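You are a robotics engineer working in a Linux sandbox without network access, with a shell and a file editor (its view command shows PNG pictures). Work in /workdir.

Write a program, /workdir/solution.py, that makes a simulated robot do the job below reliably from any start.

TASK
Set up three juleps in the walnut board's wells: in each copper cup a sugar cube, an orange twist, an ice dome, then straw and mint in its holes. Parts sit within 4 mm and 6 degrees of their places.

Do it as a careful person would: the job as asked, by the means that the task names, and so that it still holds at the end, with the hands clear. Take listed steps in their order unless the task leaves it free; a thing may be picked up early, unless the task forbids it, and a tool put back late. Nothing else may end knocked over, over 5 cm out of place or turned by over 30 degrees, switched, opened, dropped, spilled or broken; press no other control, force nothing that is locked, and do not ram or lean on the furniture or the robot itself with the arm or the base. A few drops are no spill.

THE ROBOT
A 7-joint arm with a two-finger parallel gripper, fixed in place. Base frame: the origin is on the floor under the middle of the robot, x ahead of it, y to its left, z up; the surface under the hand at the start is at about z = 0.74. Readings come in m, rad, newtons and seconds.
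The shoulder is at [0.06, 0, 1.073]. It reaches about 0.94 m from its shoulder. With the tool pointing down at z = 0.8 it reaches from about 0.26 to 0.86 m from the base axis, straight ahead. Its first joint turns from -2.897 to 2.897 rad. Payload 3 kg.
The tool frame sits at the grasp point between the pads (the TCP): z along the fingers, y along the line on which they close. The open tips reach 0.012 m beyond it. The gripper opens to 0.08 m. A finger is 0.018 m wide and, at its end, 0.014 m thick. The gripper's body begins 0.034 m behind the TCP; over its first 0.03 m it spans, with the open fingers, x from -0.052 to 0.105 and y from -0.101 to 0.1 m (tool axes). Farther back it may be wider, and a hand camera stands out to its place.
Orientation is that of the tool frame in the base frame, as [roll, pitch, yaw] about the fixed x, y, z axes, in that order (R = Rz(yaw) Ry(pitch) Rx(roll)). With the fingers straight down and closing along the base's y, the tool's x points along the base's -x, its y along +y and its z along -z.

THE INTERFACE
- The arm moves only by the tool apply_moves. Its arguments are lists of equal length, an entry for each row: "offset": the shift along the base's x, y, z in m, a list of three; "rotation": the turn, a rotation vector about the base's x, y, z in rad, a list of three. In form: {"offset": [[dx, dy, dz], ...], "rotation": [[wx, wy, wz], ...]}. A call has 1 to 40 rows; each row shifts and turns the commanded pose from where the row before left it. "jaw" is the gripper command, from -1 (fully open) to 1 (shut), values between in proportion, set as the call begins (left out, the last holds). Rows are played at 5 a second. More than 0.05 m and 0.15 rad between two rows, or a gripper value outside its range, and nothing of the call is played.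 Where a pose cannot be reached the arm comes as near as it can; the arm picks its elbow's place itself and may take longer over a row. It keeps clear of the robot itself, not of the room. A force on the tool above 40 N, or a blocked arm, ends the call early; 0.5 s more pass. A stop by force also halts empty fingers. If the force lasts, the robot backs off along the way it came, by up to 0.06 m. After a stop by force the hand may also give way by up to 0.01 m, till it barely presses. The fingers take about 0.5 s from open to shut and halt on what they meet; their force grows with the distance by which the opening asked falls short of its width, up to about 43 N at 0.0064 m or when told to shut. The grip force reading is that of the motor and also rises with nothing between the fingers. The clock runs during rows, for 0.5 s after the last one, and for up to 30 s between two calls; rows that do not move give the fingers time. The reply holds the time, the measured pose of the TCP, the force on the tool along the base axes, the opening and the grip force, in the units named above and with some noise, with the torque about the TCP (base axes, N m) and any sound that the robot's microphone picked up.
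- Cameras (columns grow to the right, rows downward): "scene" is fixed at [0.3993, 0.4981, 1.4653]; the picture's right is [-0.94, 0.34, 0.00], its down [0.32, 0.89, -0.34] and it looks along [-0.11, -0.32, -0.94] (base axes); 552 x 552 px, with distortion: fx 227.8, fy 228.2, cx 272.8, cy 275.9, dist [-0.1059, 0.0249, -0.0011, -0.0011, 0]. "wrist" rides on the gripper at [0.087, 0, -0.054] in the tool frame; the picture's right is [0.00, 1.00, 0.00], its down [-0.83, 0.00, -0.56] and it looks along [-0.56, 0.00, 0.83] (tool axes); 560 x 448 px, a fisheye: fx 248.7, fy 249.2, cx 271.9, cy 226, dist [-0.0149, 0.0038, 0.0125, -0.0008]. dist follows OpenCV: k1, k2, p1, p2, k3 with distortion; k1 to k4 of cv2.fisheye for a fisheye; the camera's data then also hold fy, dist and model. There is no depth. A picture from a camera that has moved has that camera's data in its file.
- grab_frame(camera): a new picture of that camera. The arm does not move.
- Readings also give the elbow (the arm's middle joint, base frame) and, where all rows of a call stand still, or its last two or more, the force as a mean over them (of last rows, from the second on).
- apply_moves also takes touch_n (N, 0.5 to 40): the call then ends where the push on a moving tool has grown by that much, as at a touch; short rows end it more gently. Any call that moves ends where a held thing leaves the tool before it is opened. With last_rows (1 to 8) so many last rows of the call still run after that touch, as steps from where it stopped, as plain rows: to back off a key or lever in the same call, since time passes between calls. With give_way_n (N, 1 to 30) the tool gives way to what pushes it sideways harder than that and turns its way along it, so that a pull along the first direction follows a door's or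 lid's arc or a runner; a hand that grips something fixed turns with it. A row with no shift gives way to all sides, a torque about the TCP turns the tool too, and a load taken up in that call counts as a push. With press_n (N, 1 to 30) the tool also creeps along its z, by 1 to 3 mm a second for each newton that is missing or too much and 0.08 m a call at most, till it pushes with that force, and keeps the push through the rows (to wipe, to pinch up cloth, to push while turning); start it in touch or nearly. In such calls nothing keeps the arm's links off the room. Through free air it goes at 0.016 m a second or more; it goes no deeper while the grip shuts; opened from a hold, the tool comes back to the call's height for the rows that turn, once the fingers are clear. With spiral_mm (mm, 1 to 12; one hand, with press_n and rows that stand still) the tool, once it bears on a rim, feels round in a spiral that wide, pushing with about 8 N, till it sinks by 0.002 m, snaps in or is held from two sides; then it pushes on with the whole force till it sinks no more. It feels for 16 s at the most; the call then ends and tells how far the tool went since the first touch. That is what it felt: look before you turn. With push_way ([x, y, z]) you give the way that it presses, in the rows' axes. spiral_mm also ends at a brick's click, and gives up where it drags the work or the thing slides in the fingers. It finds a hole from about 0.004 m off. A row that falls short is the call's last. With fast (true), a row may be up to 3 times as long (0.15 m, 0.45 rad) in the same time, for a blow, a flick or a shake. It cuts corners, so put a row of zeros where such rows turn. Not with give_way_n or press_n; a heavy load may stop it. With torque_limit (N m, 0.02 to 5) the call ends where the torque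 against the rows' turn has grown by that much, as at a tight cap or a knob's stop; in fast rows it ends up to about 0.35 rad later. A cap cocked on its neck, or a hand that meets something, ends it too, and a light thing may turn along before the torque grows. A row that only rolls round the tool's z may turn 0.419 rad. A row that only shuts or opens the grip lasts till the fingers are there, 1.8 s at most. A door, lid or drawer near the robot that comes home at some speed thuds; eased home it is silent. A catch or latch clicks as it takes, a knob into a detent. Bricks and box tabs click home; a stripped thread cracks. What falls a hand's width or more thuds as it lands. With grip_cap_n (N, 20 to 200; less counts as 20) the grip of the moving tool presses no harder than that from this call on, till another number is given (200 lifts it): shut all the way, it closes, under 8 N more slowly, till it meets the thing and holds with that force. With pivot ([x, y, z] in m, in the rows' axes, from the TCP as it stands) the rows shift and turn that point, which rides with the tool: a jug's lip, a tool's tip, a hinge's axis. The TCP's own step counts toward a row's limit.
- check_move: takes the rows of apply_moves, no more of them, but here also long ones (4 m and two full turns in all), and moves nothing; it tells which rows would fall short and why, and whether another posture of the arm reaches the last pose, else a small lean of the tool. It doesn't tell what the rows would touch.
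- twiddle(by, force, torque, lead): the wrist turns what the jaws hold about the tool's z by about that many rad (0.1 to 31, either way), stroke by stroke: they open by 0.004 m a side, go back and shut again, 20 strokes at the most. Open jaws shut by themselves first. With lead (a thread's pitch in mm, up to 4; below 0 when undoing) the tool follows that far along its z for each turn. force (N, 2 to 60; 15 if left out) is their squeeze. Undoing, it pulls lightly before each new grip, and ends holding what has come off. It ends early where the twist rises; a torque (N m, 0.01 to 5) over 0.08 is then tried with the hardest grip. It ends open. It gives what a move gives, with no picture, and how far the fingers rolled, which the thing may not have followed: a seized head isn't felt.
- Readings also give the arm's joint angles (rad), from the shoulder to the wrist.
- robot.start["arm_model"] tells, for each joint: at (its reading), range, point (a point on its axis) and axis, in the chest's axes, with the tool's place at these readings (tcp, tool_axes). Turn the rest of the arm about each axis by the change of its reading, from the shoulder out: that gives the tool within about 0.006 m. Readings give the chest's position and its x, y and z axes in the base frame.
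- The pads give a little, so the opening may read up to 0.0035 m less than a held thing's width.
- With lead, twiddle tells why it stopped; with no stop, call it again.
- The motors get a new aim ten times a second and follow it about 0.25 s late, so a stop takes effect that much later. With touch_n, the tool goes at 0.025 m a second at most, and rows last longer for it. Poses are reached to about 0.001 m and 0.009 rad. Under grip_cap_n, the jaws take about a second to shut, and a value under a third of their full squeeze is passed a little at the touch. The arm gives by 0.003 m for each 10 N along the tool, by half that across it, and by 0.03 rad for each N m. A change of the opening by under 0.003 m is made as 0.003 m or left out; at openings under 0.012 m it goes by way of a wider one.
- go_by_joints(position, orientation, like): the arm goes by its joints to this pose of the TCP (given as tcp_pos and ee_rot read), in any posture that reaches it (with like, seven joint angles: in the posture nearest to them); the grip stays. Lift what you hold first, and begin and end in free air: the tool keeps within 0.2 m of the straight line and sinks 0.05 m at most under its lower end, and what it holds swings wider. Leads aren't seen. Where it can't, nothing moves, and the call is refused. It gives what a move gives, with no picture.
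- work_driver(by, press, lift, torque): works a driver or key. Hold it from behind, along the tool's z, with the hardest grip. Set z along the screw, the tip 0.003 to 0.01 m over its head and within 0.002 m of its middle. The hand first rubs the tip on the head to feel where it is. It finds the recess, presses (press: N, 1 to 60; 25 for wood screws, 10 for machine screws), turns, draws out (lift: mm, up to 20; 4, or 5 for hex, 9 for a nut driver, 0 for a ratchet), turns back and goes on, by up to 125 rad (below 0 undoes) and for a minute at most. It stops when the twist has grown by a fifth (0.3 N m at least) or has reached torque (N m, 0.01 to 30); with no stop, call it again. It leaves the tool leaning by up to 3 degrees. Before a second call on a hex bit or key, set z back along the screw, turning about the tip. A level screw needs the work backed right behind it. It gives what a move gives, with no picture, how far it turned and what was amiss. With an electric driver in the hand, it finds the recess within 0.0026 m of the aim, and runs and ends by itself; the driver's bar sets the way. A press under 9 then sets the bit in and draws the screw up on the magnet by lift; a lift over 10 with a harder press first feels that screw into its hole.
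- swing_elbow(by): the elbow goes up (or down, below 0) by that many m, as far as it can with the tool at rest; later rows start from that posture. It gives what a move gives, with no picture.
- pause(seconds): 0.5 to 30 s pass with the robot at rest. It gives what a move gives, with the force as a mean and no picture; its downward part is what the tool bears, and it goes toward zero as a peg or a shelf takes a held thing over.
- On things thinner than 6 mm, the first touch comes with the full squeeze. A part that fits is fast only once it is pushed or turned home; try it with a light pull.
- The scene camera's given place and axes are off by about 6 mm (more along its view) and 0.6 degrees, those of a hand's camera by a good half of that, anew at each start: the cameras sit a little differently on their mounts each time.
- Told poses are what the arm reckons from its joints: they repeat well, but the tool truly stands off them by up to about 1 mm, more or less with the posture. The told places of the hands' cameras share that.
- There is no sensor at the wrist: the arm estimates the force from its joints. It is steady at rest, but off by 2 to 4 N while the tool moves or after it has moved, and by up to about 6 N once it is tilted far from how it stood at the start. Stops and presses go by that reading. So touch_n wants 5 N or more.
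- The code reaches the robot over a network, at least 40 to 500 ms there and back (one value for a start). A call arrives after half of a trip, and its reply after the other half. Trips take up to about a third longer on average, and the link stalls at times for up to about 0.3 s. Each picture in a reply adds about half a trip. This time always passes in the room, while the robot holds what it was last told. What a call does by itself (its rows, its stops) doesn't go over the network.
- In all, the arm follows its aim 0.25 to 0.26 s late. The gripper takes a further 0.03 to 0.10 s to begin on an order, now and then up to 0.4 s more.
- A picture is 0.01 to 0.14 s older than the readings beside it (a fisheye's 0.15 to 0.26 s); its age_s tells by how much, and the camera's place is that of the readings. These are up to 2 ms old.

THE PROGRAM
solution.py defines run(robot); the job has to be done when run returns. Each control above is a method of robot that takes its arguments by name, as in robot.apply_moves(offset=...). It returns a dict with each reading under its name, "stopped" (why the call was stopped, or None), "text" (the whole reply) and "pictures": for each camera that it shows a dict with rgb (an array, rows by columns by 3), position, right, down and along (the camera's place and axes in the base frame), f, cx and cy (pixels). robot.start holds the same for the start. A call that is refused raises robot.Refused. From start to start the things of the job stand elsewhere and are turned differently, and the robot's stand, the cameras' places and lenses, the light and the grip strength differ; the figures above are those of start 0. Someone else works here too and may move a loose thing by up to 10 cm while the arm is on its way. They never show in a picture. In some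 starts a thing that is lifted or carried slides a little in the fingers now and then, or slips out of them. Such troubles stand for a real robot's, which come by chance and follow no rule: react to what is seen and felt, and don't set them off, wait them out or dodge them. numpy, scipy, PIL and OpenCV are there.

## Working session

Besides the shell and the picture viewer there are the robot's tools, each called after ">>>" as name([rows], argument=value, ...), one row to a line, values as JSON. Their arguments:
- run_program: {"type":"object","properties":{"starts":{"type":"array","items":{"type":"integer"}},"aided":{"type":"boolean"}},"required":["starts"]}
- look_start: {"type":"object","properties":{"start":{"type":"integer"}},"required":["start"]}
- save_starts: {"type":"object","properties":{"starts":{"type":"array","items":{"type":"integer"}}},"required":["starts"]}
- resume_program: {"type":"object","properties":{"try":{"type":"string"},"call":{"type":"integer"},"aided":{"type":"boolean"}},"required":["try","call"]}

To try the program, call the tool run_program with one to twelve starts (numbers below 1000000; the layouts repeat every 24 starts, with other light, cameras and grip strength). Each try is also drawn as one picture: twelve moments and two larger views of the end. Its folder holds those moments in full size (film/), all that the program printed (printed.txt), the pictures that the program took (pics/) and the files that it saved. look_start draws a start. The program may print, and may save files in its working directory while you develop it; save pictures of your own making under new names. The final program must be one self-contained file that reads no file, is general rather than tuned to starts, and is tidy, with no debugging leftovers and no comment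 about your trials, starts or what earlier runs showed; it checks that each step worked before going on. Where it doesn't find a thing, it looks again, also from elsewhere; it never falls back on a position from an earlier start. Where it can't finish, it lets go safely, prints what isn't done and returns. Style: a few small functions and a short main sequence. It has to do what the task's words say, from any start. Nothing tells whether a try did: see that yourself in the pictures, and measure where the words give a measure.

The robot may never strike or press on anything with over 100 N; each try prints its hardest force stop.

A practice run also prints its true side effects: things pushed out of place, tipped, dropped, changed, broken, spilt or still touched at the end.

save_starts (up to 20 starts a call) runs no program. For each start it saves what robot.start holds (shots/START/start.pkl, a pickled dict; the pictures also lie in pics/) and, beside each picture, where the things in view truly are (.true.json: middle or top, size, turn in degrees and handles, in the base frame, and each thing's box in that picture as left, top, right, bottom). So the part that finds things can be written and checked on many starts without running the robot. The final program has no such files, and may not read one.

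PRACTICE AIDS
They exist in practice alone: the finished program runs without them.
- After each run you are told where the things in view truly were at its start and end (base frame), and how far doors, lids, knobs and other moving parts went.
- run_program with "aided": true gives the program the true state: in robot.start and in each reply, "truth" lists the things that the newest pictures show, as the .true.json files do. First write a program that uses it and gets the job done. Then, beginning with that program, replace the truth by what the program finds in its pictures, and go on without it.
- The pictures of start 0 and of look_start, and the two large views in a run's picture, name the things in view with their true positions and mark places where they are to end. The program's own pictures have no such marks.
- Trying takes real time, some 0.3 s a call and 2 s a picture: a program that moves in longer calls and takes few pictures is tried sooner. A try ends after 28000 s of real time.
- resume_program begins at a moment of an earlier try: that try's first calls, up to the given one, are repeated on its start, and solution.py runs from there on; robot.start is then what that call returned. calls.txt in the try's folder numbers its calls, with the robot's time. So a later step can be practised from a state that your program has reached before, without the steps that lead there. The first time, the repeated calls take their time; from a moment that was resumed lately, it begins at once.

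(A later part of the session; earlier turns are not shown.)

```bash
cd /workdir && sed -n 330,640p src/k_job.py
```

```text
def deliver(counter, part, seat):
    hand, kind = counter.hand, part.kind
    if kind in (STRAW, MINT):
        thread_in(hand, seat, counter.dome_at(seat.p))
    else:
        {CUP: set_cup, CUBE: drop_in, TWIST: drop_in, DOME: set_dome}[kind](hand, seat)
    hand.release()
    part.pose = seat


def bring(counter, kind, well):
    """Takes the handiest loose part of a kind to its seat at a well."""
    seat, host = counter.seat(kind, well), counter.host(kind, well)
    if kind in (CUBE, TWIST):
        uncover(counter)
    if not any(part.kind is kind for part in counter.loose):
        counter.search([kind], counter.sweep(-0.03))
    if any(set_upright(counter, part) for part in counter.loose if part.fallen):
        return
    plans = [(*counter.plan(part, seat, host), part) for part in counter.loose if part.kind is kind]
    if not plans:
        raise Missing(f"no {kind.name} can be found")
    cost, grasp, spin, part = min(plans, key=lambda option: option[0])
    if cost > 3.5 and make_room(counter, kind, seat, host, cost):
        return
    if cost == np.inf:
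        raise Missing(f"the {kind.name} is out of reach")
    fetch(counter, part, grasp)
    deliver(counter, part, seat.spun(spin))
    counter.loose.remove(part)
    counter.placed[well][kind] = part
    counter.refresh()


def reseat(counter, part, seat):
    """Lifts a cup, dome or straw that sits badly, and puts it in again."""
    cost, grasp, spin = counter.plan(part, seat)
    if cost == np.inf:
        raise Missing(f"the {part.kind.name} sits badly and is out of reach")
    approach(counter.hand, part, grasp)
    take(counter, part, grasp)
    lift(counter.hand)
    deliver(counter, part, seat.spun(spin))


# ------------------------------------------------------------------ nudging what lies in a cup

def peering_pose(hand, floor, yaw):
    """A pose that has the camera look down into a cup, past the stalk in hand."""
    shape, stem, options = hand.shape(), hand.held(np.outer(np.linspace(0, STICK, 20), UP)) - LENS, []
    for aside, tilt, roll in product((0, 0.8, -0.8, 1.6, -1.6), (0.1, -0.1), (0, 0.3, -0.3, 0.55, -0.55)):
        R = turn(roll * heading(yaw + aside)) @ facing(yaw + aside, tilt)
        pose = Pose(floor(0.15 * UP) - R @ LENS, R)
        pose = pose.shifted(UP * max(hand.headroom(pose, shape), 0.0))
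        if unit(stem @ R.T)[:, 2].min() > -np.cos(0.22):
            options.append((pose(LENS)[2] + 0.01 * (abs(aside) + abs(roll)), pose))
    postures = ((hand.joints.solve(pose), cost, pose) for cost, pose in options)
    options = [(cost + 0.03 * hand.joints.unease(q), pose) for q, cost, pose in postures if q is not None]
    if not options:
        raise Missing("a cup can't be looked into with a stalk in hand")
    return min(options, key=lambda option: option[0])[1]


def take_poker(counter, floor):
    """Takes a mint stalk; gives a pose of the tool from which to work with it on a floor, or None if room had to be made."""
    plans = [(*counter.planner.among(counter.things(stalk)).poker(stalk, floor.shifted(POKE_HEIGHT * UP)), stalk)
             for stalk in counter.lying_stalks()]
    cost, grasp, axes, stalk = min(plans, key=lambda option: option[0], default=(np.inf, None, None, None))
    if cost > 4.2 and make_room(counter, MINT, None, None, cost):
        return None
    if cost == np.inf:
        raise Missing("there is no stalk at hand to nudge with")
    fetch(counter, stalk, grasp)
    return Pose(floor(0.225 * UP), axes)


def plumb(hand, pose):
    """The tool's axes, nearest to those of this pose, at which the stalk in hand points straight down."""
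    measure_load(hand, pose)
    return turn(swing(pose.R @ hand.held.R[:, 2], UP)) @ pose.R


def flat(floor, poses):
    """The places and yaws of poses on a cup's floor."""
    poses = [floor.inverse() @ pose for pose in poses]
    return np.array([complex(*pose.p[:2]) for pose in poses]), np.array([bearing(pose.R[:, 0]) for pose in poses])


def poke(hand, axes, floor, start, end):
    """Lowers the stalk's tip to a cup's floor, pushes from start to end and takes it out again.
    Tells where the push began and ended; it has no end if the tip landed on something."""
    def tip_at(spot, height):
        return Pose(floor([spot.real, spot.imag, POKE_HEIGHT + height]) - axes @ hand.held.p, axes)

    def tip():
        return flat(floor, [hand.pose @ hand.held])[0][0]

    hand.travel(tip_at(start / 2, CUP_HEIGHT + 0.012))
    hand.go(tip_at(start, 0.04), tip_at(start, 0.018))
    hand.settle(tip_at(start, 0.0) @ hand.held)
    began, ended = tip(), None
    if not hand.feel(hand.aim.shifted(UP * (tip_at(start, 0.0).p - hand.pose.p)[2])):
        sunk = (hand.pose @ hand.held).p[2] - floor.p[2]
        if sunk < 0.007:
            hand.held = hand.held.shifted(-sunk * hand.held.R[:, 2])
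            hand.go(hand.aim.shifted(POKE_HEIGHT * UP))
    if (hand.pose @ hand.held).p[2] - floor.p[2] < 0.007:
        began = tip()
        hand.go(hand.aim.shifted(tip_at(end, 0.0).p - tip_at(began, 0.0).p), stride=0.0015)
        ended = tip()
    back = hand.aim.shifted(0.002 * unit(tip_at(start, 0.0).p - tip_at(end, 0.0).p))
    hand.go(back, back.shifted(0.02 * UP), tip_at(end / 2, CUP_HEIGHT + 0.012))
    return began, ended


def nudge(counter, well):
    """Pushes the cube and twist in a cup to their places with the tip of a mint stalk."""
    hand, floor = counter.hand, counter.floor(well)
    kinds = [kind for kind in (CUBE, TWIST) if kind in counter.placed[well]]
    nudger = Nudger(kinds, flat(floor, [counter.place(kind, well) for kind in kinds]), hand.dice)
    pose, last = take_poker(counter, floor), None
    if not pose:
        return
    peering = peering_pose(hand, floor, hand.joints.split(pose)[1])
    for allowed in np.linspace(0.5, 0.9, 24):
        hand.travel(peering)
        parts = counter.contents(well, [hand.snap()])
        if len(parts) < len(kinds) or max(error(part, counter.place(part.kind, well)) for part in parts) < allowed:
            break
        state = flat(floor, [part.pose for part in parts])
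        if last:
            nudger.learn(*last, state)
        stroke = nudger.plan(state)
        last = state, *poke(hand, plumb(hand, pose), floor, *stroke)
    put_back(counter)


def rake(counter, stalk):
    """Pushes a stalk out of a tight or far corner with the tip of another."""
    hand = counter.hand
    look_closely(counter, stalk, hand.joints.azimuth(stalk.middle))
    way = counter.planner.among(counter.things(stalk)).raking(stalk)[1]
    pose = way and take_poker(counter, Pose(way[0], np.eye(3)))
    if pose:
        axes = plumb(hand, pose)
        first, *rest = (Pose(tip - axes @ hand.held.p, axes) for tip in way)
        hand.travel(first.shifted(0.05 * UP))
        hand.raise_elbow()
        if hand.feel(first):
            hand.feel(*rest)
        hand.go(hand.aim.shifted(0.05 * UP), stride=0.02)
        put_back(counter)
        counter.look_about([MINT], stalk.middle)


def free_corners(counter):
    """Sees to the stalk that is hardest to grip while another is at hand to rake it out; tells whether there was need."""
    stalks = counter.lying_stalks()
    risks = [(*counter.choose(crown_grasps(stalk), stalk), stalk) for stalk in stalks if len(stalks) > 1]
    risk, grasp, stalk = max(risks, key=lambda option: option[0], default=(0.0, None, None))
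    if risk > 4.2 and counter.planner.among(counter.things(stalk)).raking(stalk)[0] < risk - 1.5:
        rake(counter, stalk)
    elif risk > 3 and grasp:
        lay_out(counter, stalk, grasp)
    else:
        return False
    return True


# ------------------------------------------------------------------ checking and setting right

def inspect(counter, kind, well):
    """The part as it stands at its seat, or None."""
    hand, seat = counter.hand, counter.seat(kind, well)
    hand.open(max(hand.width, 0.06))
    if kind in (STRAW, MINT):
        yaws = counter.board.yaw + np.array([0.25, 0.75, 1.25, 1.75]) * np.pi
        yaws = sorted(yaws, key=lambda yaw: wrap(yaw - hand.joints.azimuth(seat.p) - 0.8))
        stick = fit_planted(kind, [hand.look(seat.p + 0.195 * UP - 0.1 * heading(yaw), yaw, 0.3) for yaw in yaws], seat.p)
        return stick if stick.quality > 0.6 else None
    pictures = hand.look_round(seat(kind.outline[-1][0] * UP), hand.joints.split(hand.aim)[1], 0.14)
    return next(iter(find(kind, pictures, seat.p, 0.025, floor=seat.p[2])), None)


def error(part, seat):
    """How far a part is from its seat, as a share of the 4 mm and 6 degrees that are allowed."""
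    turned = 0.0 if part.kind.turns == ROUND else wrap(part.yaw - bearing(seat.R[:, 0]), 2 * np.pi / part.kind.turns)
    return max(abs(part.foot[2] - seat.p[2]) / 0.004, apart(part.middle, seat.p) / 0.004, apart(part.foot, seat.p) / 0.004,
               np.hypot(turned, np.arccos(min(part.way[2], 1.0))) / np.radians(6))


def check_contents(counter, kind, well, leniency):
    """Looks into a cup; tells whether what lies there is in its place, and else nudges it."""
    counter.hand.open(0.06)
    parts = counter.contents(well, counter.hand.look_round(counter.floor(well)(0.01 * UP), counter.board.yaw + np.pi / 2, 0.14, 0.06))
    for part in parts:
        counter.placed[well][part.kind].pose = part.pose
    if not any(part.kind is kind for part in parts):
        raise Missing(f"the {kind.name} doesn't show in its cup")
    if max(error(part, counter.place(part.kind, well)) for part in parts) < 0.72 + leniency:
        return True
    nudge(counter, well)
    return False


def check(counter, kind, well, leniency):
    """Looks at a part that has been put in; tells whether it is in its place, and else tries to set it right."""
    seen = inspect(counter, kind, well)
    if kind is CUP and not (seen and apart(seen.foot, counter.place(CUP, well).p) < 0.0017):
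        counter.follow_board()
    part, seat, place = counter.placed[well][kind], counter.seat(kind, well), counter.place(kind, well)
    if not seen:
        del counter.placed[well][kind]
        counter.look_about([kind], seat.p)
        raise Trouble(f"the {kind.name} didn't arrive in its place")
    part.pose = seen.face(counter.board.yaw).pose if kind.turns != ROUND else seen.pose
    seat = within_hole(part, seat) if kind is MINT else seat
    counter.refresh()
    if max(error(part, seat), error(part, place)) < (0.86 if kind in (STRAW, MINT) else 0.7) + leniency:
        return True
    if kind is MINT:
        stand_up(counter, part, well)
    else:
        reseat(counter, part, seat)
    return False


def recover(counter, kind, well):
    """Frees the hand after a trouble, and finds out where things have got to."""
    hand, part = counter.hand, counter.hand.load
    if part and hand.holds(part.kind):
        with suppress(Trouble):
            put_back(counter)
    if hand.load:
        spot, hand.load = hand.pose.p, None
        hand.open(parting(part.kind))
        hand.move(hand.aim.backed(0.04))
        if part in counter.loose:
            counter.loose.remove(part)
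            if part.kind is kind and apart(spot, counter.place(kind, well).p) < 0.03:
                counter.placed[well][kind] = part
            else:
                counter.look_about([part.kind], spot)
    if part and part.kind is CUP:
        counter.follow_board()


def advance(counter, kind, well, leniency):
    """Takes the next step to get a part of a kind into its place at a well; tells whether it is there."""
    if kind in counter.placed[well]:
        return (check_contents if kind in (CUBE, TWIST) else check)(counter, kind, well, leniency)
    if not (kind is MINT and leniency < 0.06 and free_corners(counter)):
        bring(counter, kind, well)
    return False


def fit(counter, kind, well, least=0.0):
    """Works at a part until it is in its place, asking a little less of it each time; tells whether it got there."""
    troubled = False
    for leniency in np.linspace(least, 0.13, 14):
        try:
            if troubled:
                troubled = False
                recover(counter, kind, well)
            if advance(counter, kind, well, leniency):
                return True
        except Trouble as trouble:
            print(f"trouble: {trouble}")
            troubled = True
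            if isinstance(trouble, Missing):
                break
    with suppress(Trouble):
        recover(counter, kind, well)
    return False


def set_up(counter):
    """Builds the juleps layer by layer; gives what is left undone. A part that failed gets a second go,
    and the stalks, which a touch can shift, a second look."""
    undone = []
    for kind in KINDS[1:]:
        wells = [well for well in (2, 1, 0) if counter.host(kind, well)]
        again = [well for well in wells if not fit(counter, kind, well) or kind is MINT]
        failed = [well for well in again if not fit(counter, kind, well, 0.1)]
        undone += [f"the {kind.name} of julep {well + 1}" for well in range(3) if well in failed or well not in wells]
    return undone


def run(robot):
    hand = Hand(robot)
    try:
        counter = survey(hand)
    except Trouble as trouble:
        print(f"not done: all three juleps, since {trouble}")
        return
    for missing in set_up(counter):
        print(f"not done: {missing}")
    with suppress(Trouble):
        hand.travel(Pose(at_height(counter.board.foot, 1.1), facing(counter.far)))
        hand.snap()
```

```bash
cd /workdir && cat src/j_count.py src/g_room.py src/b_arm.py
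```

```text
# ------------------------------------------------------------------ knowing the counter

class Counter:
    """The board, the parts that lie loose, and those that have been put in their places."""

    def __init__(self, hand, middle, far):
        self.hand, self.middle, self.far = hand, middle, far
        self.board, self.loose, self.placed = None, [], [{}, {}, {}]
        self.planner = None

    def things(self, *but):
        placed = [part for well in self.placed for part in well.values()]
        return [part for part in [self.board, *self.loose, *placed] if part not in but]

    def lying_stalks(self):
        return [part for part in self.loose if part.kind is MINT and part.way[2] < 0.9]

    def refresh(self):
        self.hand.relief.stand(self.things(self.hand.load))

    def host(self, kind, well):
        """What carries a part of this kind, or None while that is missing."""
        return self.board if kind is CUP else self.placed[well].get(DOME if kind in (STRAW, MINT) else CUP)

    def dome_at(self, spot):
        return next((well[DOME] for well in self.placed if DOME in well and apart(well[DOME].foot, spot) < 0.03), None)

    def place(self, kind, well):
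        """Where a part belongs on the board."""
        stack = {CUP, kind, DOME} if kind in (STRAW, MINT) else {CUP, kind}
        return self.board.pose @ Pose(np.sum([part.seat for part in stack], 0) + [(well - 1) * WELL_PITCH, 0, 0], np.eye(3))

    def seat(self, kind, well):
        """Where a part has to go, the way that what carries it has come to stand."""
        host, place = self.host(kind, well), self.place(kind, well)
        if host.kind is DOME:
            return Pose(host.pose(kind.seat), turn(host.yaw * UP))
        if kind is TWIST:  # it has to fall clear of the wall and the cube; its tail puts its middle right of its coil's
            cube = self.placed[well].get(CUBE)
            near = self.floor(well).inverse()(cube.foot)[1] - CUBE.seat[1] if cube else 0.0
            place = place.shifted(place.R @ [-0.0014, np.clip(near / 2 - 0.001, -0.0014, 0.0), 0.0])
        return place if kind is CUP else place.shifted(0.7 * at_height(host.foot - self.place(CUP, well).p, 0.0))

    def floor(self, well):
        """The middle of a cup's floor, with the board's axes."""
        return Pose(at_height(self.placed[well][CUP].foot, self.place(CUBE, well).p[2]), self.board.pose.R)

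    def contents(self, well, pictures):
        """The cube and twist that have been put into a cup, as far as the pictures show them there."""
        parts = [fit_in_cup(kind, pictures, self.floor(well)) for kind in (CUBE, TWIST) if kind in self.placed[well]]
        return [part for part in parts if part.quality > 0.5]

    def plan(self, part, seat, host=None, *gone):
        """The cost of taking a part to a seat, the grasp, and the turn of the seat that goes with it."""
        open_host = host if part.kind in (CUBE, TWIST, DOME) else None
        return self.planner.grasp(part, seat, self.things(part, *gone), self.things(part, open_host, *gone))

    def choose(self, options, part):
        """The cost of the best of the tool's poses at a part, and the grasp that it makes."""
        cost, pose = self.planner.among(self.things(part)).best(options, part.kind.opening)
        return cost, pose and part.pose.inverse() @ pose

    def count(self, kind):
        return sum(part.kind is kind for part in self.things())

    def note(self, kind, pictures, middle, reach):
        """Replaces what was known of a kind's loose parts round a place by what the pictures show."""
        def add(parts, spacing):
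            for part in parts:
                if self.count(kind) < 3 and all(other.kind is not kind or np.linalg.norm(part.middle - other.middle) > spacing
                                                for other in self.things()):
                    self.loose.append(part.face(self.far - np.pi / 2) if kind.turns != ROUND and not part.fallen else part)

        self.loose = [part for part in self.loose if part.kind is not kind or apart(part.middle, middle) >= reach]
        add(find(kind, pictures, middle, reach), 0.015)
        if kind in (CUP, DOME) and self.count(kind) < 3:
            add(find_dropped(kind, pictures, middle, reach), 0.05)

    def look_about(self, kinds, spot):
        """Looks for the loose parts of these kinds round a place, and all over for a cup or dome, which may have rolled."""
        self.hand.open(0.06)
        pictures = self.hand.look_round(at_height(spot, COUNTER), self.hand.joints.split(self.hand.aim)[1], 0.28)
        for kind in kinds:
            self.note(kind, pictures, spot, 0.17)
            if kind in (CUP, DOME) and self.count(kind) < 3:
                self.search([kind], self.sweep(-0.08))
        self.refresh()

    def follow_board(self):
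        """Measures the board anew. If it has been shifted, so has all that stands on it."""
        self.hand.open(0.06)
        pictures = [picture for side in (-1, 1) for picture in
                    self.hand.look_round(self.board.pose([0.05 * side, 0, 0]), self.far + 0.7 * side, 0.26)]
        for board in find(BOARD, pictures, self.board.foot, 0.12):
            shift = board.face(self.board.yaw).pose @ self.board.pose.inverse()
            if max(apart(shift(end), end) for end in self.board.pose(np.outer([-1, 1], [WELL_PITCH, 0, 0]))) > 0.001:
                for part in self.things(*self.loose):
                    part.pose = shift @ part.pose
        self.refresh()

    def sweep(self, shift=0.0):
        """Pictures of the whole working area, taken in rows."""
        far, left = heading(self.far), heading(self.far + np.pi / 2)
        rows = ((-0.21, np.linspace(0.32, -0.38, 11), 0.0), (-0.03, np.linspace(-0.38, 0.32, 11), 0.0),
                (0.1, np.linspace(0.26, -0.3, 9), np.pi))
        return [self.hand.look(self.middle + (depth + shift + 0.02 * (-1) ** k) * far + side * left + 1.07 * UP,
                               self.far + yaw, -0.25)
                for depth, sides, yaw in rows for k, side in enumerate(sides)]

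    def search(self, kinds, pictures):
        for kind in kinds:
            self.note(kind, pictures, self.middle - 0.1 * heading(self.far) - 0.03 * heading(self.far + np.pi / 2), 0.45)


def overview(hand, shift):
    """Frames from high over the counter, all round the front of the robot."""
    frames = []
    for azimuth, radius, yaw in ((-0.1, 0.42, 0), (0.15, 0.55, 0.7), (0.4, 0.45, 0), (0.6, 0.58, -0.7),
                                 (0.85, 0.45, 0), (1.05, 0.58, 0.7), (1.35, 0.45, 0)):
        lens = at_height(hand.joints.shoulder, 1.14) + (radius + shift) * heading(azimuth)
        hand.travel(hand.viewpoint(lens, azimuth + yaw, -0.15))
        frames.append(hand.frame())
    return frames


def survey(hand):
    """Measures the camera's mount, then finds the parts and all that stands round them."""
    for shift in (0.0, 0.06, -0.05):
        frames = overview(hand, shift)
        hand.white = white_of([frame[0] for frame in frames])
        pictures = [Picture(*frame, hand.mount, hand.white) for frame in frames]
        hand.mount = calibrate(pictures)
        domes = np.array([dome.foot for dome in find(DOME, pictures, np.array([0.45, 0.3, 0.0]), 0.55)[:3]])
        if len(domes) >= 2:
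            break
    else:
        raise Trouble("the ice domes are nowhere to be seen")
    middle = at_height(domes.mean(0), 0.0)
    row = np.linalg.svd((domes - domes.mean(0))[:, :2])[2][0]
    counter = Counter(hand, middle, bearing(middle) + wrap(bearing(row) + np.pi / 2 - bearing(middle), np.pi))
    for shift in (0.0, -0.05):
        pictures = counter.sweep(shift)
        boards = find(BOARD, pictures, middle - 0.12 * heading(counter.far), 0.4)
        if boards:
            break
    else:
        raise Trouble("the board is nowhere to be seen")
    counter.board = boards[0].face(counter.far - np.pi / 2)
    counter.search(KINDS[1:], pictures)
    hand.relief = Relief(surfaces(pictures), plain_marble(pictures, middle), counter.things(), middle,
                         heading(counter.far))
    counter.planner = Planner(hand.joints, hand.relief)
    return counter


# ------------------------------------------------------------------ what stands on the counter

class Pair:
    """The heights that two pictures, taken side by side from one level, show by stereo."""
    CELL, LEVEL, RANGE = 0.0013, COUNTER - 0.012, 128

    def __init__(self, a, b):
        self.lens, base = a.place, apart(a.place, b.place)
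        along = heading(bearing(b.place - a.place))
        self.axes = self.CELL * np.array([np.cross(UP, along), along])
        self.corner = at_height(a.place, self.LEVEL) - np.array([277, 231 + self.RANGE]) @ self.axes
        rows, columns = np.indices((554, 540 + self.RANGE), np.int16)
        plane = np.dstack([rows, columns]) @ np.float32(self.axes) + np.float32(self.corner)
        spots = [picture.pixels(plane) for picture in (a, b)]
        lift = np.uint8(np.clip(110 * np.sqrt(np.arange(256) / 50), 0, 255))
        left, right = (lift[picture.at(picture.rgb, at)] for picture, at in zip((a, b), spots))
        matcher = cv2.StereoSGBM_create(0, self.RANGE, 5, P1=300, P2=2400, disp12MaxDiff=1, uniquenessRatio=10,
                                        speckleWindowSize=60, speckleRange=2, mode=cv2.STEREO_SGBM_MODE_SGBM_3WAY)
        shift = np.float32(matcher.compute(left, right)) / 16
        free = [cv2.erode(p.at(p.free, at), np.ones((7, 7))) > 0 for p, at in zip((a, b), spots)]
        known = (shift > 0) & free[0] & free[1][rows, np.clip(columns - np.int16(shift), 0, columns)]
        points = plane + (np.float32(self.lens) - plane) * (shift / (float(base / self.CELL) + shift))[..., None]
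        self.rise = np.float16(np.where(known, points[..., 2] - COUNTER, np.nan))
        raised = points[..., 2] > COUNTER + 0.012
        self.points = thinned(np.vstack([points[::2, ::2][(known & raised)[::2, ::2]],
                                         points[::12, ::12][(known & ~raised)[::12, ::12]]]), 0.003)

    def gap(self, points):
        """How far below the points the surface is seen, along the lines of sight; nan where unknown."""
        spot = self.lens + (points - self.lens) * ((self.LEVEL - self.lens[2]) / (points[:, 2:] - self.lens[2]))
        cells = np.round(self.axes @ (spot - self.corner).T / self.CELL ** 2)
        return points[:, 2] - COUNTER - ndimage.map_coordinates(np.float32(self.rise), cells, order=0, cval=np.nan)


def surfaces(pictures):
    """Points on the counter and on what stands there, where the stereo pairs of a row of pictures agree."""
    pairs = [Pair(a, b) for a, b in zip(pictures, pictures[1:])
             if 0.03 < apart(a.place, b.place) < 0.12 and abs(a.place[2] - b.place[2]) < 0.004]
    kept = []
    for points in np.array_split(thinned(np.vstack([pair.points for pair in pairs]), 0.003), 8):
        gaps = np.array([pair.gap(points) for pair in pairs])
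        agree, through = (np.abs(gaps) < 0.005).sum(0), (gaps > 0.012).sum(0)
        kept.append(points[(agree >= 3) & (agree > 0.8 * through)])
    return np.vstack(kept)


def plain_marble(pictures, middle):
    """A map of where the counter shows bright and without colour."""
    return blend(pictures, (ramp(p.light, -0.75, -0.45) * ramp(np.hypot(p.red, p.blue), 0.2, 0.12) for p in pictures),
                 Grid(middle, Relief.REACH, 0.004).points(COUNTER))


def hand_skin(width):
    """Points on the fingers, the gripper's body, the camera and the wrist, in the tool frame."""
    boxes = [([-0.021, -0.102, -0.044], [0.021, 0.102, -0.034], 0.005),
             ([-0.032, -0.104, -0.1], [0.032, 0.104, -0.042], 0.006),
             ([-0.052, -0.021, -0.085], [0.11, 0.021, -0.041], 0.006)]
    for side in (-1, 1):
        for back, front, thick in ((0.002, FINGERTIP, 0.015), (-0.01, 0.002, 0.02), (-0.034, -0.01, 0.026)):
            boxes.append(([-PAD[0], side * width / 2, back], [PAD[0], side * (width / 2 + thick), front], 0.004))
    wrist = [radius * circle(40) - back * UP for back, radius in zip(np.arange(0.1, 0.3, 0.01), [0.047] * 5 + [0.062] * 15)]
    return np.vstack([box_skin(*box) for box in boxes] + wrist)


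def tray_rim(parts, margin, height):
    """Points on the rim of the low tray in which these parts lie."""
    if len(parts) < 2:
        return np.zeros((0, 3))
    middle, size, angle = cv2.minAreaRect(np.float32([part.foot[:2] for part in parts]))
    half = np.r_[np.divide(size, 2) + margin, 0.0]
    points = box_skin(-half, half, 0.0015)
    points = points[(np.abs(points) > half - 0.005)[:, :2].any(1)]
    return Pose(at_height(middle, COUNTER + height), turn(np.radians(angle) * UP))(points)


class Relief:
    """The height of everything on the counter, to keep the hand and its load clear of it."""
    REACH = 0.8
    MARGINS = (0.0, 0.003, 0.006, 0.010, 0.016)
    FINES = (12.0, 3.0, 1.2, 0.5, 0.2)

    def __init__(self, points, plain, parts, middle, far):
        self.grid = Grid(middle, self.REACH, 0.002)
        self.counter = cv2.morphologyEx(self.drawn(points), cv2.MORPH_CLOSE, self.disc(0.02)) > 0
        self.counter &= cv2.resize(plain, self.counter.shape) > 0.5
        own = cv2.dilate(self.drawn(np.vstack([part.pose(skin(part.kind)) for part in parts])), self.disc(0.011))
        small, domes = ([part for part in parts if part.kind in kinds] for kinds in ((CUBE, TWIST), (DOME,)))
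        self.dish_rim = self.drawn(tray_rim(small, 0.028, 0.009))
        self.rims = np.maximum(self.dish_rim, self.drawn(tray_rim(domes, 0.039, 0.012)))
        dish = cv2.dilate(self.drawn(np.reshape([part.pose(0.025 * UP) for part in small], (-1, 3))), self.disc(0.05))
        self.taken = (dish > 0) | (own > COUNTER + 0.06)
        points = points[points[:, 2] > np.maximum(np.maximum(own + 0.015, dish), COUNTER + 0.018)[self.cells(points)]]
        area = self.patch_area(points)
        cards = points[((points - middle) @ far > 0.15) & (points[:, 2] > COUNTER + 0.045) & (area > 0.002)][::3]
        self.fixed = cv2.dilate(self.drawn(points[area > 0.00012]), np.ones((2, 2)))
        self.fixed = np.clip(cv2.medianBlur(self.fixed, 5), self.fixed - 0.005, self.fixed)
        for rise in np.arange(0, 0.22, 0.005):  # the tops of the leaning cards lie too near the camera for stereo
            higher = cards + rise * (UP + np.tan(np.radians(30)) * far)
            self.fixed = np.maximum(self.fixed, cv2.dilate(self.drawn(higher[higher[:, 2] < 1.01]), np.ones((2, 2))))
        block = [part.pose(0.036 * UP) for part in parts if part.kind in (STRAW, MINT) and part.way[2] > 0.99]
        self.fixed = np.maximum(self.fixed, cv2.dilate(self.drawn(np.reshape(block, (-1, 3))), self.disc(0.012)))
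        self.stand(parts)

    def patch_area(self, points):
        """The area of the connected patch that each point belongs to. Tiny patches are noise."""
        patches = cv2.morphologyEx(np.uint8(self.drawn(points) > 0), cv2.MORPH_CLOSE, np.ones((3, 3)))
        labels = cv2.connectedComponents(patches)[1]
        return np.bincount(labels.ravel())[labels[self.cells(points)]] * self.grid.cell ** 2

    def disc(self, radius):
        size = 2 * int(np.ceil(radius / self.grid.cell)) + 1
        return cv2.getStructuringElement(cv2.MORPH_ELLIPSE, (size, size))

    def cells(self, points):
        cells = np.clip(np.round(self.grid.cells(points)).astype(int), 0, self.grid.size - 1)
        return cells[..., 1], cells[..., 0]

    def drawn(self, points):
        image = np.zeros((self.grid.size, self.grid.size), np.float32)
        np.maximum.at(image, self.cells(points), points[:, 2].astype(np.float32))
        return image

    def stand(self, parts):
        """Takes these parts as standing among the fixed things."""
        heights = np.maximum(self.fixed, self.drawn(np.vstack([part.pose(skin(part.kind)) for part in parts])))
        self.ceilings = [cv2.dilate(heights, self.disc(margin)) + margin for margin in self.MARGINS]
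        return self

    def fine(self, points):
        """A cost that grows as the points come near to anything, or to what stands above them."""
        if points[:, 2].min() < COUNTER + 0.001:
            return np.inf
        cells = self.cells(points)
        depths = [(ceiling[cells] - points[:, 2]).max() for ceiling in self.ceilings]
        return (sum(fine * (0.3 + 0.7 * ramp(depth, 0, 0.015)) for fine, depth in zip(self.FINES, depths) if depth > 0)
                + 2 * ramp((self.rims[cells] - points[:, 2]).max(), 0.002, 0.006))

    def fouls(self, points):
        """The share of the points that lie inside something."""
        return np.mean(np.maximum(self.ceilings[0], self.rims)[self.cells(points)] > points[:, 2])

    def open_spots(self):
        """Places on the bare counter, those with the most room round them first."""
        def room(blocked):
            return cv2.distanceTransform(np.uint8(~blocked), cv2.DIST_L2, 5) * self.grid.cell

        level = np.minimum(room(~self.counter), room(self.taken | (self.ceilings[0] > 0)))
        return self.grid.peaks(np.minimum(level, 0.09) + 0.2 * np.minimum(room(self.ceilings[0] > COUNTER + 0.04), 0.2)
                               + 0.01 * level, 0.06, 0.02, COUNTER, most=60)

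    def headroom(self, points):
        """How far the points have to be raised to pass over everything."""
        return (np.maximum(self.ceilings[-1][self.cells(points)], COUNTER + 0.03) - points[:, 2]).max()


# ------------------------------------------------------------------ the arm

class Kinematics:
    """The arm's joints, to tell beforehand which poses it can reach."""

    def __init__(self, start):
        model = start["arm_model"]
        chest = np.array(start["chest position"])
        self.zero = np.array(model["at"])
        self.limits = np.array(model["range"])
        self.points = np.array(model["point"]) + chest
        self.axes = unit(model["axis"])
        self.tcp = np.array(model["tcp"]) + chest
        self.tool = Rotation.from_euler("xyz", start["ee_rot"]).as_matrix()
        self.shoulder = self.points[0]

    def forward(self, q):
        R, t, points, axes = np.eye(3), np.zeros(3), [], []
        for point, axis, angle in zip(self.points, self.axes, q - self.zero):
            points.append(R @ point + t)
            axes.append(R @ axis)
            R = R @ turn(axis * angle)
            t = points[-1] - R @ point
        return R @ self.tcp + t, R @ self.tool, np.array(points), np.array(axes)

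    def azimuth(self, p):
        return bearing(p - self.shoulder)

    def split(self, pose):
        """A tool orientation as its lean from straight down and a yaw within the last joint's range."""
        lean = swing(-UP, pose.R[:, 2])
        yaw = bearing(-(turn(-lean) @ pose.R)[:, 0])
        middle = self.azimuth(pose.p) - self.limits[6].mean()
        return lean, middle + wrap(yaw - middle)

    def swivel(self, q):
        """How far the elbow is swung aside from its highest place."""
        shoulder, elbow, wrist = self.forward(q)[2][[0, 3, 4]]
        normal = unit(np.cross(wrist - shoulder, elbow - shoulder))
        return np.arcsin(abs(normal[2]) / np.hypot(*unit(wrist - shoulder)[:2]) / 1.001)

    def wound_up(self, q):
        """Tells whether the elbow is swung far aside, the shoulder near its stop, or the wrist flipped over."""
        return self.swivel(q) > 0.5 or abs(q[0]) > 2.6 or (q[5] < 0 and abs(q[4]) > 1)

    @staticmethod
    def unease(q):
        """A cost for an elbow that is stretched or folded, and for a wrist so straight that it may flip over."""
        return 2 * ramp(q[3], 0.8, 0.5) + 2 * ramp(q[3], 2.7, 3.0) + 2 * ramp(q[5], 0.25, -0.1)

    def forearm(self, q):
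        """Points round the forearm, which bends to one side between its two ends."""
        _, _, points, axes = self.forward(q)
        rim = circle(16) @ turn(swing(UP, axes[5])).T
        sections = ((0.0, -0.045, 0.13, 0.054), (0.04, 0.05, 0.125, 0.044), (0.08, 0.04, 0.115, 0.042),
                    (0.12, 0.0, 0.1, 0.046), (0.16, -0.05, 0.085, 0.055), (0.21, -0.055, 0.06, 0.055))
        return np.vstack([points[4] - back * axes[4] + side * axes[5] + radius * rim
                          for back, first, last, radius in sections for side in np.arange(first, last + 0.006, 0.012)])

    def solve(self, pose):
        """Elbow-up joint angles for a pose, or None where it lies out of easy reach."""
        low, high = self.limits[:, 0] + 0.06, self.limits[:, 1] - 0.06
        low[[2, 3, 5]], high[2] = (-0.1, 0.56, -0.2), 0.1
        azimuth = self.azimuth(pose.p)
        q = np.array([azimuth, 0.4, 0.0, 1.9, 0.0, 0.8, azimuth - self.split(pose)[1]])
        for _ in range(60):
            q = np.clip(q, low, high)
            here, axes_now, points, axes = self.forward(q)
            error = np.r_[pose.p - here, 0.3 * turn_vector(pose.R @ axes_now.T)]
            if np.linalg.norm(error) < 5e-4:
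                return q
            J = np.vstack([np.cross(axes, here - points).T, 0.3 * axes.T])
            step = J.T @ np.linalg.solve(J @ J.T + 2e-4 * np.eye(6), error)
            J[:, ((q <= low) & (step < 0)) | ((q >= high) & (step > 0))] = 0.0
            step = J.T @ np.linalg.solve(J @ J.T + 2e-4 * np.eye(6), error)
            q = q + step * min(1.0, 0.4 / (np.abs(step).max() + 1e-9))
        return None


class Arm:
    """Moves the tool to absolute poses and keeps the newest readings."""

    def __init__(self, robot):
        self.robot = robot
        self.joints = Kinematics(robot.start)
        self.read(robot.start)
        self.aim, self.resting = self.pose, False

    def read(self, reply):
        self.pose = Pose(np.array(reply["tcp_pos"]), Rotation.from_euler("xyz", reply["ee_rot"]).as_matrix())
        self.q, self.stopped = np.array(reply["joint angles"]), reply.get("stopped")
        self.width, self.squeeze = reply["grip_width"], reply["finger_force"]

    def steps(self, start, end, stride):
        """Poses from start to end, near enough to each other to be rows."""
        (lean0, yaw0), (lean1, yaw1) = self.joints.split(start), self.joints.split(end)
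        angle = np.linalg.norm(lean1 - lean0) + abs(yaw1 - yaw0)
        count = int(np.ceil(max(np.linalg.norm(end.p - start.p) / stride, angle / 0.14, 1)))
        return [Pose(start.p + (end.p - start.p) * s,
                     turn(lean0 + (lean1 - lean0) * s) @ facing(yaw0 + (yaw1 - yaw0) * s))
                for s in np.arange(1, count + 1) / count]

    def miss(self):
        """How far the tool stands from its aim, a turn of a tenth of a radian counting as a centimetre."""
        return max(np.linalg.norm(self.pose.p - self.aim.p), 0.1 * np.linalg.norm(turn_vector(self.pose.R @ self.aim.R.T)))

    def play(self, *poses, stride=0.04, **options):
        """Sends the rows that lead through the poses; tells whether they all ran."""
        path = [self.aim]
        for pose in poses:
            path += self.steps(path[-1], pose, stride)
        self.resting = len(poses) > 2 and poses[-1] is poses[-3]
        for first in range(0, len(path) - 1, 40):
            part = path[first:first + 41]
            self.read(self.robot.apply_moves(
                offset=[(b.p - a.p).tolist() for a, b in zip(part, part[1:])],
                rotation=[turn_vector(b.R @ a.R.T).tolist() for a, b in zip(part, part[1:])], **options))
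            self.aim = part[-1]
            if self.stopped or self.miss() > 0.012:
                self.aim, self.resting = self.pose, False
                return False
        return True

    def move(self, *poses, **options):
        """Goes through the poses, making up for a small shortfall; tells whether the last one was reached."""
        for _ in range(3):
            if not self.play(*poses, **options):
                return False
            if self.miss() < 0.002:
                return True
            self.aim, poses = self.pose, poses[-1:]
        return False

    def feel(self, *poses):
        """Goes slowly through the poses; tells whether it got there without touching anything."""
        return self.play(*poses, touch_n=6)

    def rest(self):
        if not self.resting:
            self.play(self.aim, self.aim, self.aim)

    def open(self, width, rows=2):
        self.play(*[self.aim] * rows, jaw=float(np.clip(1 - width / 0.04, -1, 1)), grip_cap_n=20)
        self.resting = False

    def by_joints(self, pose):
        """Goes to a pose in free air and takes the elbow-up posture there."""
        like = self.joints.solve(pose)
        if like is not None:
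            with suppress(self.robot.Refused):
                self.read(self.robot.go_by_joints(position=pose.p.tolist(), like=like.tolist(),
                                                  orientation=Rotation.from_matrix(pose.R).as_euler("xyz").tolist()))
                self.aim, self.resting = self.pose, False

    def raise_elbow(self):
        if self.joints.swivel(self.q) > 0.15:
            with suppress(self.robot.Refused):
                self.read(self.robot.swing_elbow(by=0.2))
                self.move(self.aim)
```

```bash
cd /workdir && cat lg.sh lr.sh sm.sh; cat exp/n2.py; cat t179.py; ./lg.sh 059_start152 | cut -c1-220 | head -70
```

```text
#!/bin/bash
# usage: lg.sh run_dir [from-pattern] [to-pattern]
sed -e 's/stopped in row \([0-9]*\): the force on the tool changed.*as the tool got/touch r\1/; s/; the commanded pose is now the measured one//; s/TRUE vs seat: true-est/T/; s/true-est/t-e/; s/  */ /g; s/\[ /[/g' runs/$1/log.txt | awk '{$2="";print}' | awk '{k=$0; sub(/^[0-9]+ +/,"",k); if(k!=p)print; p=k}' | cut -c1-170
#!/bin/bash
# usage: lr.sh run from to  (call numbers)
./lg.sh $1 | awk -v a=$2 -v b=$3 '$1>=a && $1<=b' | grep -v -E "CALL swing|settle|  level " | sed -e 's/ level \[.*//; s/thread_in/thr/; s/measure_load/ml/'
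#!/bin/bash
# usage: sm.sh run  -> per start: troubles and last inspection per part
for d in runs/$1_start*; do n=$(basename $d); echo "== $n $(grep END $d/log.txt | awk '{print $1,"calls",$5,"s"}')"
python3 - $d/log.txt <<'P'
import sys,re,collections
step=None; out=collections.OrderedDict(); seen={}; t0={}
for l in open(sys.argv[1]):
    w=l.split()
    if len(w)<3: continue
    if w[2]=='FIT': step=w[-2][:5]+w[-1]; out.setdefault(step,[]); t0[step]=w[0]
    elif w[2]=='PRINT':
        t=' '.join(w[3:]); t=re.sub(r'\b(a|an|the|copper|sugar|orange|ice|stalk) ','',t)[:26]; out.setdefault(step,[]).append('%s:%s'%(w[0],t))
    elif w[2]=='inspect':
        m=re.search(r'true-est \[(.*?)\] yaw (\S+) tilt (\d+)',l)
        if m:
            v=[float(x) for x in m.group(1).split()]; e=sum(x*x for x in v)**.5; y=0 if step[:3] in('cup','str','sta') or 'straw' in l else abs(float(m.group(2)))
            out[step].append('(%.1f %d %s%s)'%(e,y,m.group(3),' X' if e>4 or y>6 or int(m.group(3))>6 else ''))
        else: out[step].append('(?)')
    elif w[2]=='see':
        m=re.search(r'true-est \[(.*?)\] yaw (\S+) tilt (\d+) err \[(.*?)\] (\S+)',l)
        if m:
            v=[float(x) for x in m.group(4).split()]; e=sum(x*x for x in v)**.5; tl=int(m.group(3)); tl=abs((tl+45)%90-45) if w[4]=='cube' else tl
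            seen.setdefault(step,{})[w[4]]='(%s %.1f %d %d%s)'%(w[4][0],e,abs(float(m.group(5))),tl,' X' if e>3.5 or abs(float(m.group(5)))>5.5 or tl>5 else '')
    elif 'Traceback' in l: out.setdefault(step,[]).append('CRASH')
    elif w[2]=='laid': out[step].append('laid')
    elif w[2]=='poke': out[step].append('poke')
    elif w[2]=='UNWIND' and step: pass
    elif w[2]=='CAUGHT': out[step].append('c')
for k,v in out.items():
    if k in seen: v=v+[''.join(seen[k].values())]
    if len(v)!=1 or 'X' in v[0] or v[0][0]!='(':
        r=[]
        for x in v:
            key=x.split(':')[-1]
            if r and r[-1][1]==key: r[-1][2]+=1
            else: r.append([x,key,1])
        print('  ',k,'@'+t0.get(k,''),' '.join(x+('*%d'%n if n>1 else '') for x,_,n in r)[:330])
P
done

def _run(robot):
    hand = Hand(robot); counter = survey(hand); rng = np.random.default_rng(int(abs(counter.board.foot[0]) * 1e6))
    t0 = time.time(); out = LOG['grips'] = []; spoiled = []
    def ease(st): return counter.choose([(p, c) for p, c in crown_grasps(st) if abs(p.R[:, 1] @ st.way) < 0.2][::5], st)[0]
    stalk = None
    while time.time() - t0 < 900:
        try:
            if stalk is None or stalk not in counter.loose:
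                c = [s for s in counter.lying_stalks() if all(apart(s.middle, q) > 0.05 for q in spoiled)]
                if not c: break
                stalk = min(c, key=ease)
            options = [(p, c) for p, c in crown_grasps(stalk) if abs(p.R[:, 1] @ stalk.way) > 0.45]
            options = [options[k] for k in rng.permutation(len(options))[:60]]
            pl = counter.planner.among(counter.things(stalk)); pl.shunned = []
            pose = next((p for p, c in options if c < 2 and pl.best([(p, 0)], MINT.opening)[0] < 1.5), None)
            if pose is None: spoiled.append(stalk.middle); stalk = None; continue
            grasp = stalk.pose.inverse() @ pose
            look_closely(counter, stalk, hand.joints.split(pose)[1])
            t = true_of(stalk); axial = (t['centre'] - stalk.middle) @ stalk.way * 1e3
            if out: out[-1]['after'] = axial
            if abs(axial) > 2.5: say('SPOILED', axial); spoiled.append(stalk.middle); stalk = None; continue
            approach(hand, stalk, grasp); n = len(LOG['calls'])
            rec = dict(before=axial, grasp=tuple(grasp), stalk=tuple(stalk.pose), off=t['centre'] - stalk.middle); out.append(rec)
            try:
                take(counter, stalk, grasp); rec['held'] = True
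                here = hand.aim; hand.go(here.shifted(0.02 * UP)); hand.go(here); hand.release(); counter.refresh()
            finally:
                C = [c for c in LOG['calls'][n:] if 'pinch_leaves' in c['tag']]
                rec['seq'] = [(c['grip_width'] * 1e3, c['finger_force'], bool(c['stopped'])) for c in C]
                rec['tool'] = C and (C[0]['tcp_pos'], C[0]['ee_rot'])
                say('GRIP', rec.get('held'), grasp.R[2, 1].round(2), grasp.inverse()(CROWN * UP) * 1e3, ' '.join('%.1f/%.0f%s' % (w, f, '!' * s) for w, f, s in rec['seq']))
        except Trouble as e:
            say('T', e)
            if hand.load: hand.load = None; hand.open(0.04); hand.move(hand.aim.backed(0.04))
from dev import *
D=[]
for d in sorted(glob.glob('runs/061_start*')):
    for g in pickle.load(open(d+'/log.pkl','rb')).get('grips',[]):
        if not g.get('seq'): continue
        T=Pose(np.array(g['tool'][0]),Rotation.from_euler('xyz',g['tool'][1]).as_matrix()); S=T.inverse()@Pose(*g['stalk'])
        way=S.R[:,2]; crown=S(CROWN*UP); stem=crown+np.outer(np.linspace(-0.06,-0.008,53),way)
        stem=stem[(np.abs(stem[:,1])>0.012)&(np.abs(stem[:,1])<0.036)]
        m=(np.hypot(np.maximum(np.abs(stem[:,0])-PAD[0],0),np.maximum(stem[:,2]-FINGERTIP,0)).min()-STEM_RADIUS)*1e3 if len(stem) else 30
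        mx=max(f for w,f,s in g['seq'])
        D.append((m,d[-3:],way,crown*1e3,mx,g.get('held'),any(s for w,f,s in g['seq']),g['before'],g.get('after',np.nan),g['seq']))
D.sort(key=lambda x:x[0]); print(len(D))
for m,d,way,crown,mx,held,st,b,a,seq in D:
    if mx>16 or not held or st: print('m %.1f'%m,d,way.round(2),crown.round(),'max %.0f'%mx,held,'ax %.1f->%.1f'%(b,a),' '.join('%.1f/%.0f%s'%(w,f,'!'*s) for w,f,s in seq if w<30)[-70:])
for lo,hi in ((-3,0.7),(0.7,2),(2,3),(3,4.5),(4.5,6),(6,9),(9,99)):
    S=[x for x in D if lo<=x[0]<hi]; print(lo,hi,len(S),'bite',sum(x[4]>17 for x in S),'miss',sum(not x[5] for x in S))
39  CALL go_by_joints time_s: 52.0 tcp_pos: [0.4939, -0.1807, 1.0903] ee_rot: [-3.074, -0.117, -3.112] contact_force: [-0.
39  UNWIND
81  survey mount [2.4 5.1 -8.3 -3.4 0.8 0.5] [('cup', 3), ('cube', 3), ('twist', 3), ('dome', 3), ('straw', 3), ('mint', 3)] board 76
81  FIT copper cup 2
81  plan [523.5 183.9 787.5] 0.0 tilt 0.00
81  plan [743.3 337.4 787.5] 0.0 tilt 0.00
81  plan [415.8 202.4 787.5] 0.0 tilt 0.00
88  close t-e [0.9 0.9 -0.5] yaw 5 tilt 0
99  held fetch off [-0.2 0.2 0.2] tilt 0/0 yaw 5 w 58.3 f 20.0 level [-1.6 -0.4]
101  held set_cup/measure_load off [-1.1 0.8 -0.2] tilt 0/0 yaw 5 w 58.3 f 19.6 level [0.7 0.5]
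101  fit_cup q 0.94 moved [-1.1 -0.3 -0. ] t-e [0.8 0.9 0.2] yaw 5 tilt 0
105  held set_cup off [-0.5 0.3 -0.1] tilt 1/0 yaw 5 w 58.3 f 19.5 level [0.1 3. ]
105  well [0.1 0.5]
107  settle [0.3 -0.3]
113  settle [0.2 0.4]
117  held set_cup/edge_in off [0.1 0.3 0. ] tilt 1/0 yaw 5 w 58.3 f 20.3 level [-0.3 1. ]
126  inspect copper cup 2 T [0. 1.5 -0.5] yaw 5 tilt 0 | seen foot [-1. 0. 0.3] mid [-1. 0. 0.3] yaw -3.8 tilt 0.0 q 0.93
126  FIT copper cup 1
126  plan [743.3 337.4 787.5] 0.3 tilt 0.20
126  plan [415.8 202.4 787.5] 0.3 tilt 0.20
135  close t-e [-1.5 1.9 -0.5] yaw -6 tilt 0
138  CALL swing_elbow time_s: 192.6 tcp_pos: [0.7394, 0.3448, 0.8635] ee_rot: [-3.14, -0.194, -1.047] contact_force: [-1.4
149  held fetch off [-6.5 -0.2 19.9] tilt 0/0 yaw -2 w 57.6 f 19.8 level [2.6 -2.5]
151  held set_cup/measure_load off [-5.6 0.6 19.9] tilt 1/0 yaw -2 w 57.6 f 19.7 level [-5.3 -2.4]
151  fit_cup q 0.70 moved [3.9 -1.7 0.8] t-e [3.3 1.5 -20.5] yaw -2 tilt 1
152  STOP set_cup stopped in row 6: the held thing left the tool [-0.6, -0.5, 0.1] [0.4269, 0.0167, 0.8645]
152  PRINT trouble: the copper cup slipped from the fingers
167  board t-e [0.2 1.2 11. ] yaw 0 tilt 0
174  inspect copper cup 1 T [-39.8 46.2 -11.5] yaw -4 tilt 87 | seen None
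187  board t-e [0.2 1.2 11. ] yaw 0 tilt 0
260  searched [(array([416.6, 202. , 787.5]), np.float64(1.0), np.float64(0.79))]
260  about [array([416.6, 202. , 787.5])]
260  PRINT trouble: the copper cup didn't arrive in its place
260  plan [416.6 202. 787.5] 0.3 tilt 0.20
267  close t-e [0. 1.8 -0.5] yaw 0 tilt 0
278  held fetch off [0.3 1.1 -0.6] tilt 0/0 yaw -0 w 59.3 f 19.7 level [1.6 -0.4]
280  held set_cup/measure_load off [0.1 0.9 -0.1] tilt 0/0 yaw 0 w 59.3 f 20.3 level [-1.8 3.5]
280  fit_cup q 0.93 moved [-0.4 -0.9 -0.1] t-e [-0.4 1.4 0.1] yaw 0 tilt 0
284  held set_cup off [-0.7 0.7 -0.2] tilt 1/0 yaw 0 w 59.3 f 20.0 level [-0.6 2. ]
284  well [0.3 -0.3]
289  settle [0.3 -0.3]
291  settle [0.2 0.1]
293  STOP set_cup/edge_in touch r2 [-0.4, 0.4, 2.7] [0.4258, 0.0095, 0.8356]
295  held set_cup/edge_in off [-0.4 0.6 -0.3] tilt 0/0 yaw 0 w 59.3 f 20.0 level [-4.5 1.7]
304  inspect copper cup 1 T [0.2 1.2 -0.5] yaw 0 tilt 0 | seen foot [-0.7 -0.2 -0.3] mid [-0.7 -0.2 -0.3] yaw -3.9 tilt 0.0 q 0.91
304  FIT copper cup 0
368  searched []
368  PRINT trouble: no copper cup can be found
368  FIT again copper cup 0
415  CALL go_by_joints time_s: 592.0 tcp_pos: [0.4692, 0.2318, 1.0895] ee_rot: [3.136, -0.25, 0.045] contact_force: [-2.0,
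415  UNWIND
433  searched []
433  PRINT trouble: no copper cup can be found
433  FIT sugar cube 2
433  plan [566.7 -123.4 751.4] 2.6 tilt 0.00
433  plan [613.8 -124.9 751.6] 2.5 tilt 0.00
433  plan [660.9 -126.5 751.5] 6.3 tilt 0.20
442  close t-e [0.6 0.5 -0.5] yaw -0 tilt 0
445  CALL swing_elbow time_s: 662.5 tcp_pos: [0.6145, -0.1228, 0.8009] ee_rot: [-3.14, 0.007, 1.658] contact_force: [-0.7,
456  held fetch off [-0.2 0.2 -0.1] tilt 0/0 yaw 0 w 14.4 f 18.1 level [1.8 1.8]
458  held drop_in off [-0.3 0.5 0.1] tilt 0/0 yaw 0 w 14.4 f 18.2 level [0.6 -5.2]
464  held drop_in/level off [-0.9 0.2 0.3] tilt 0/0 yaw 0 w 14.4 f 17.9 level [1.6 -0.3]
464  level [0.3 1.6 0. ] [0.3 -0.4 0. ]
467  held drop_in off [-0.7 0.7 -0.7] tilt 0/0 yaw 0 w 14.4 f 18.1 level [1.6 -0.3]
478  see sugar cube q 0.73 t-e [0.3 1.1 -0.5] yaw 1 tilt 0 err [-1.6 -0.5] -0.6 lens [3.9 3.9 150.2]
478  FIT sugar cube 1
478  plan [566.7 -123.4 751.4] 0.9 tilt 0.00
478  plan [660.9 -126.5 751.5] 6.6 tilt 0.20
485  close t-e [1.1 1.1 -0.1] yaw 0 tilt 0
496  held fetch off [-1.9 -0.3 0.3] tilt 0/0 yaw -0 w 14.4 f 20.9 level [3.1 -3.7]
```

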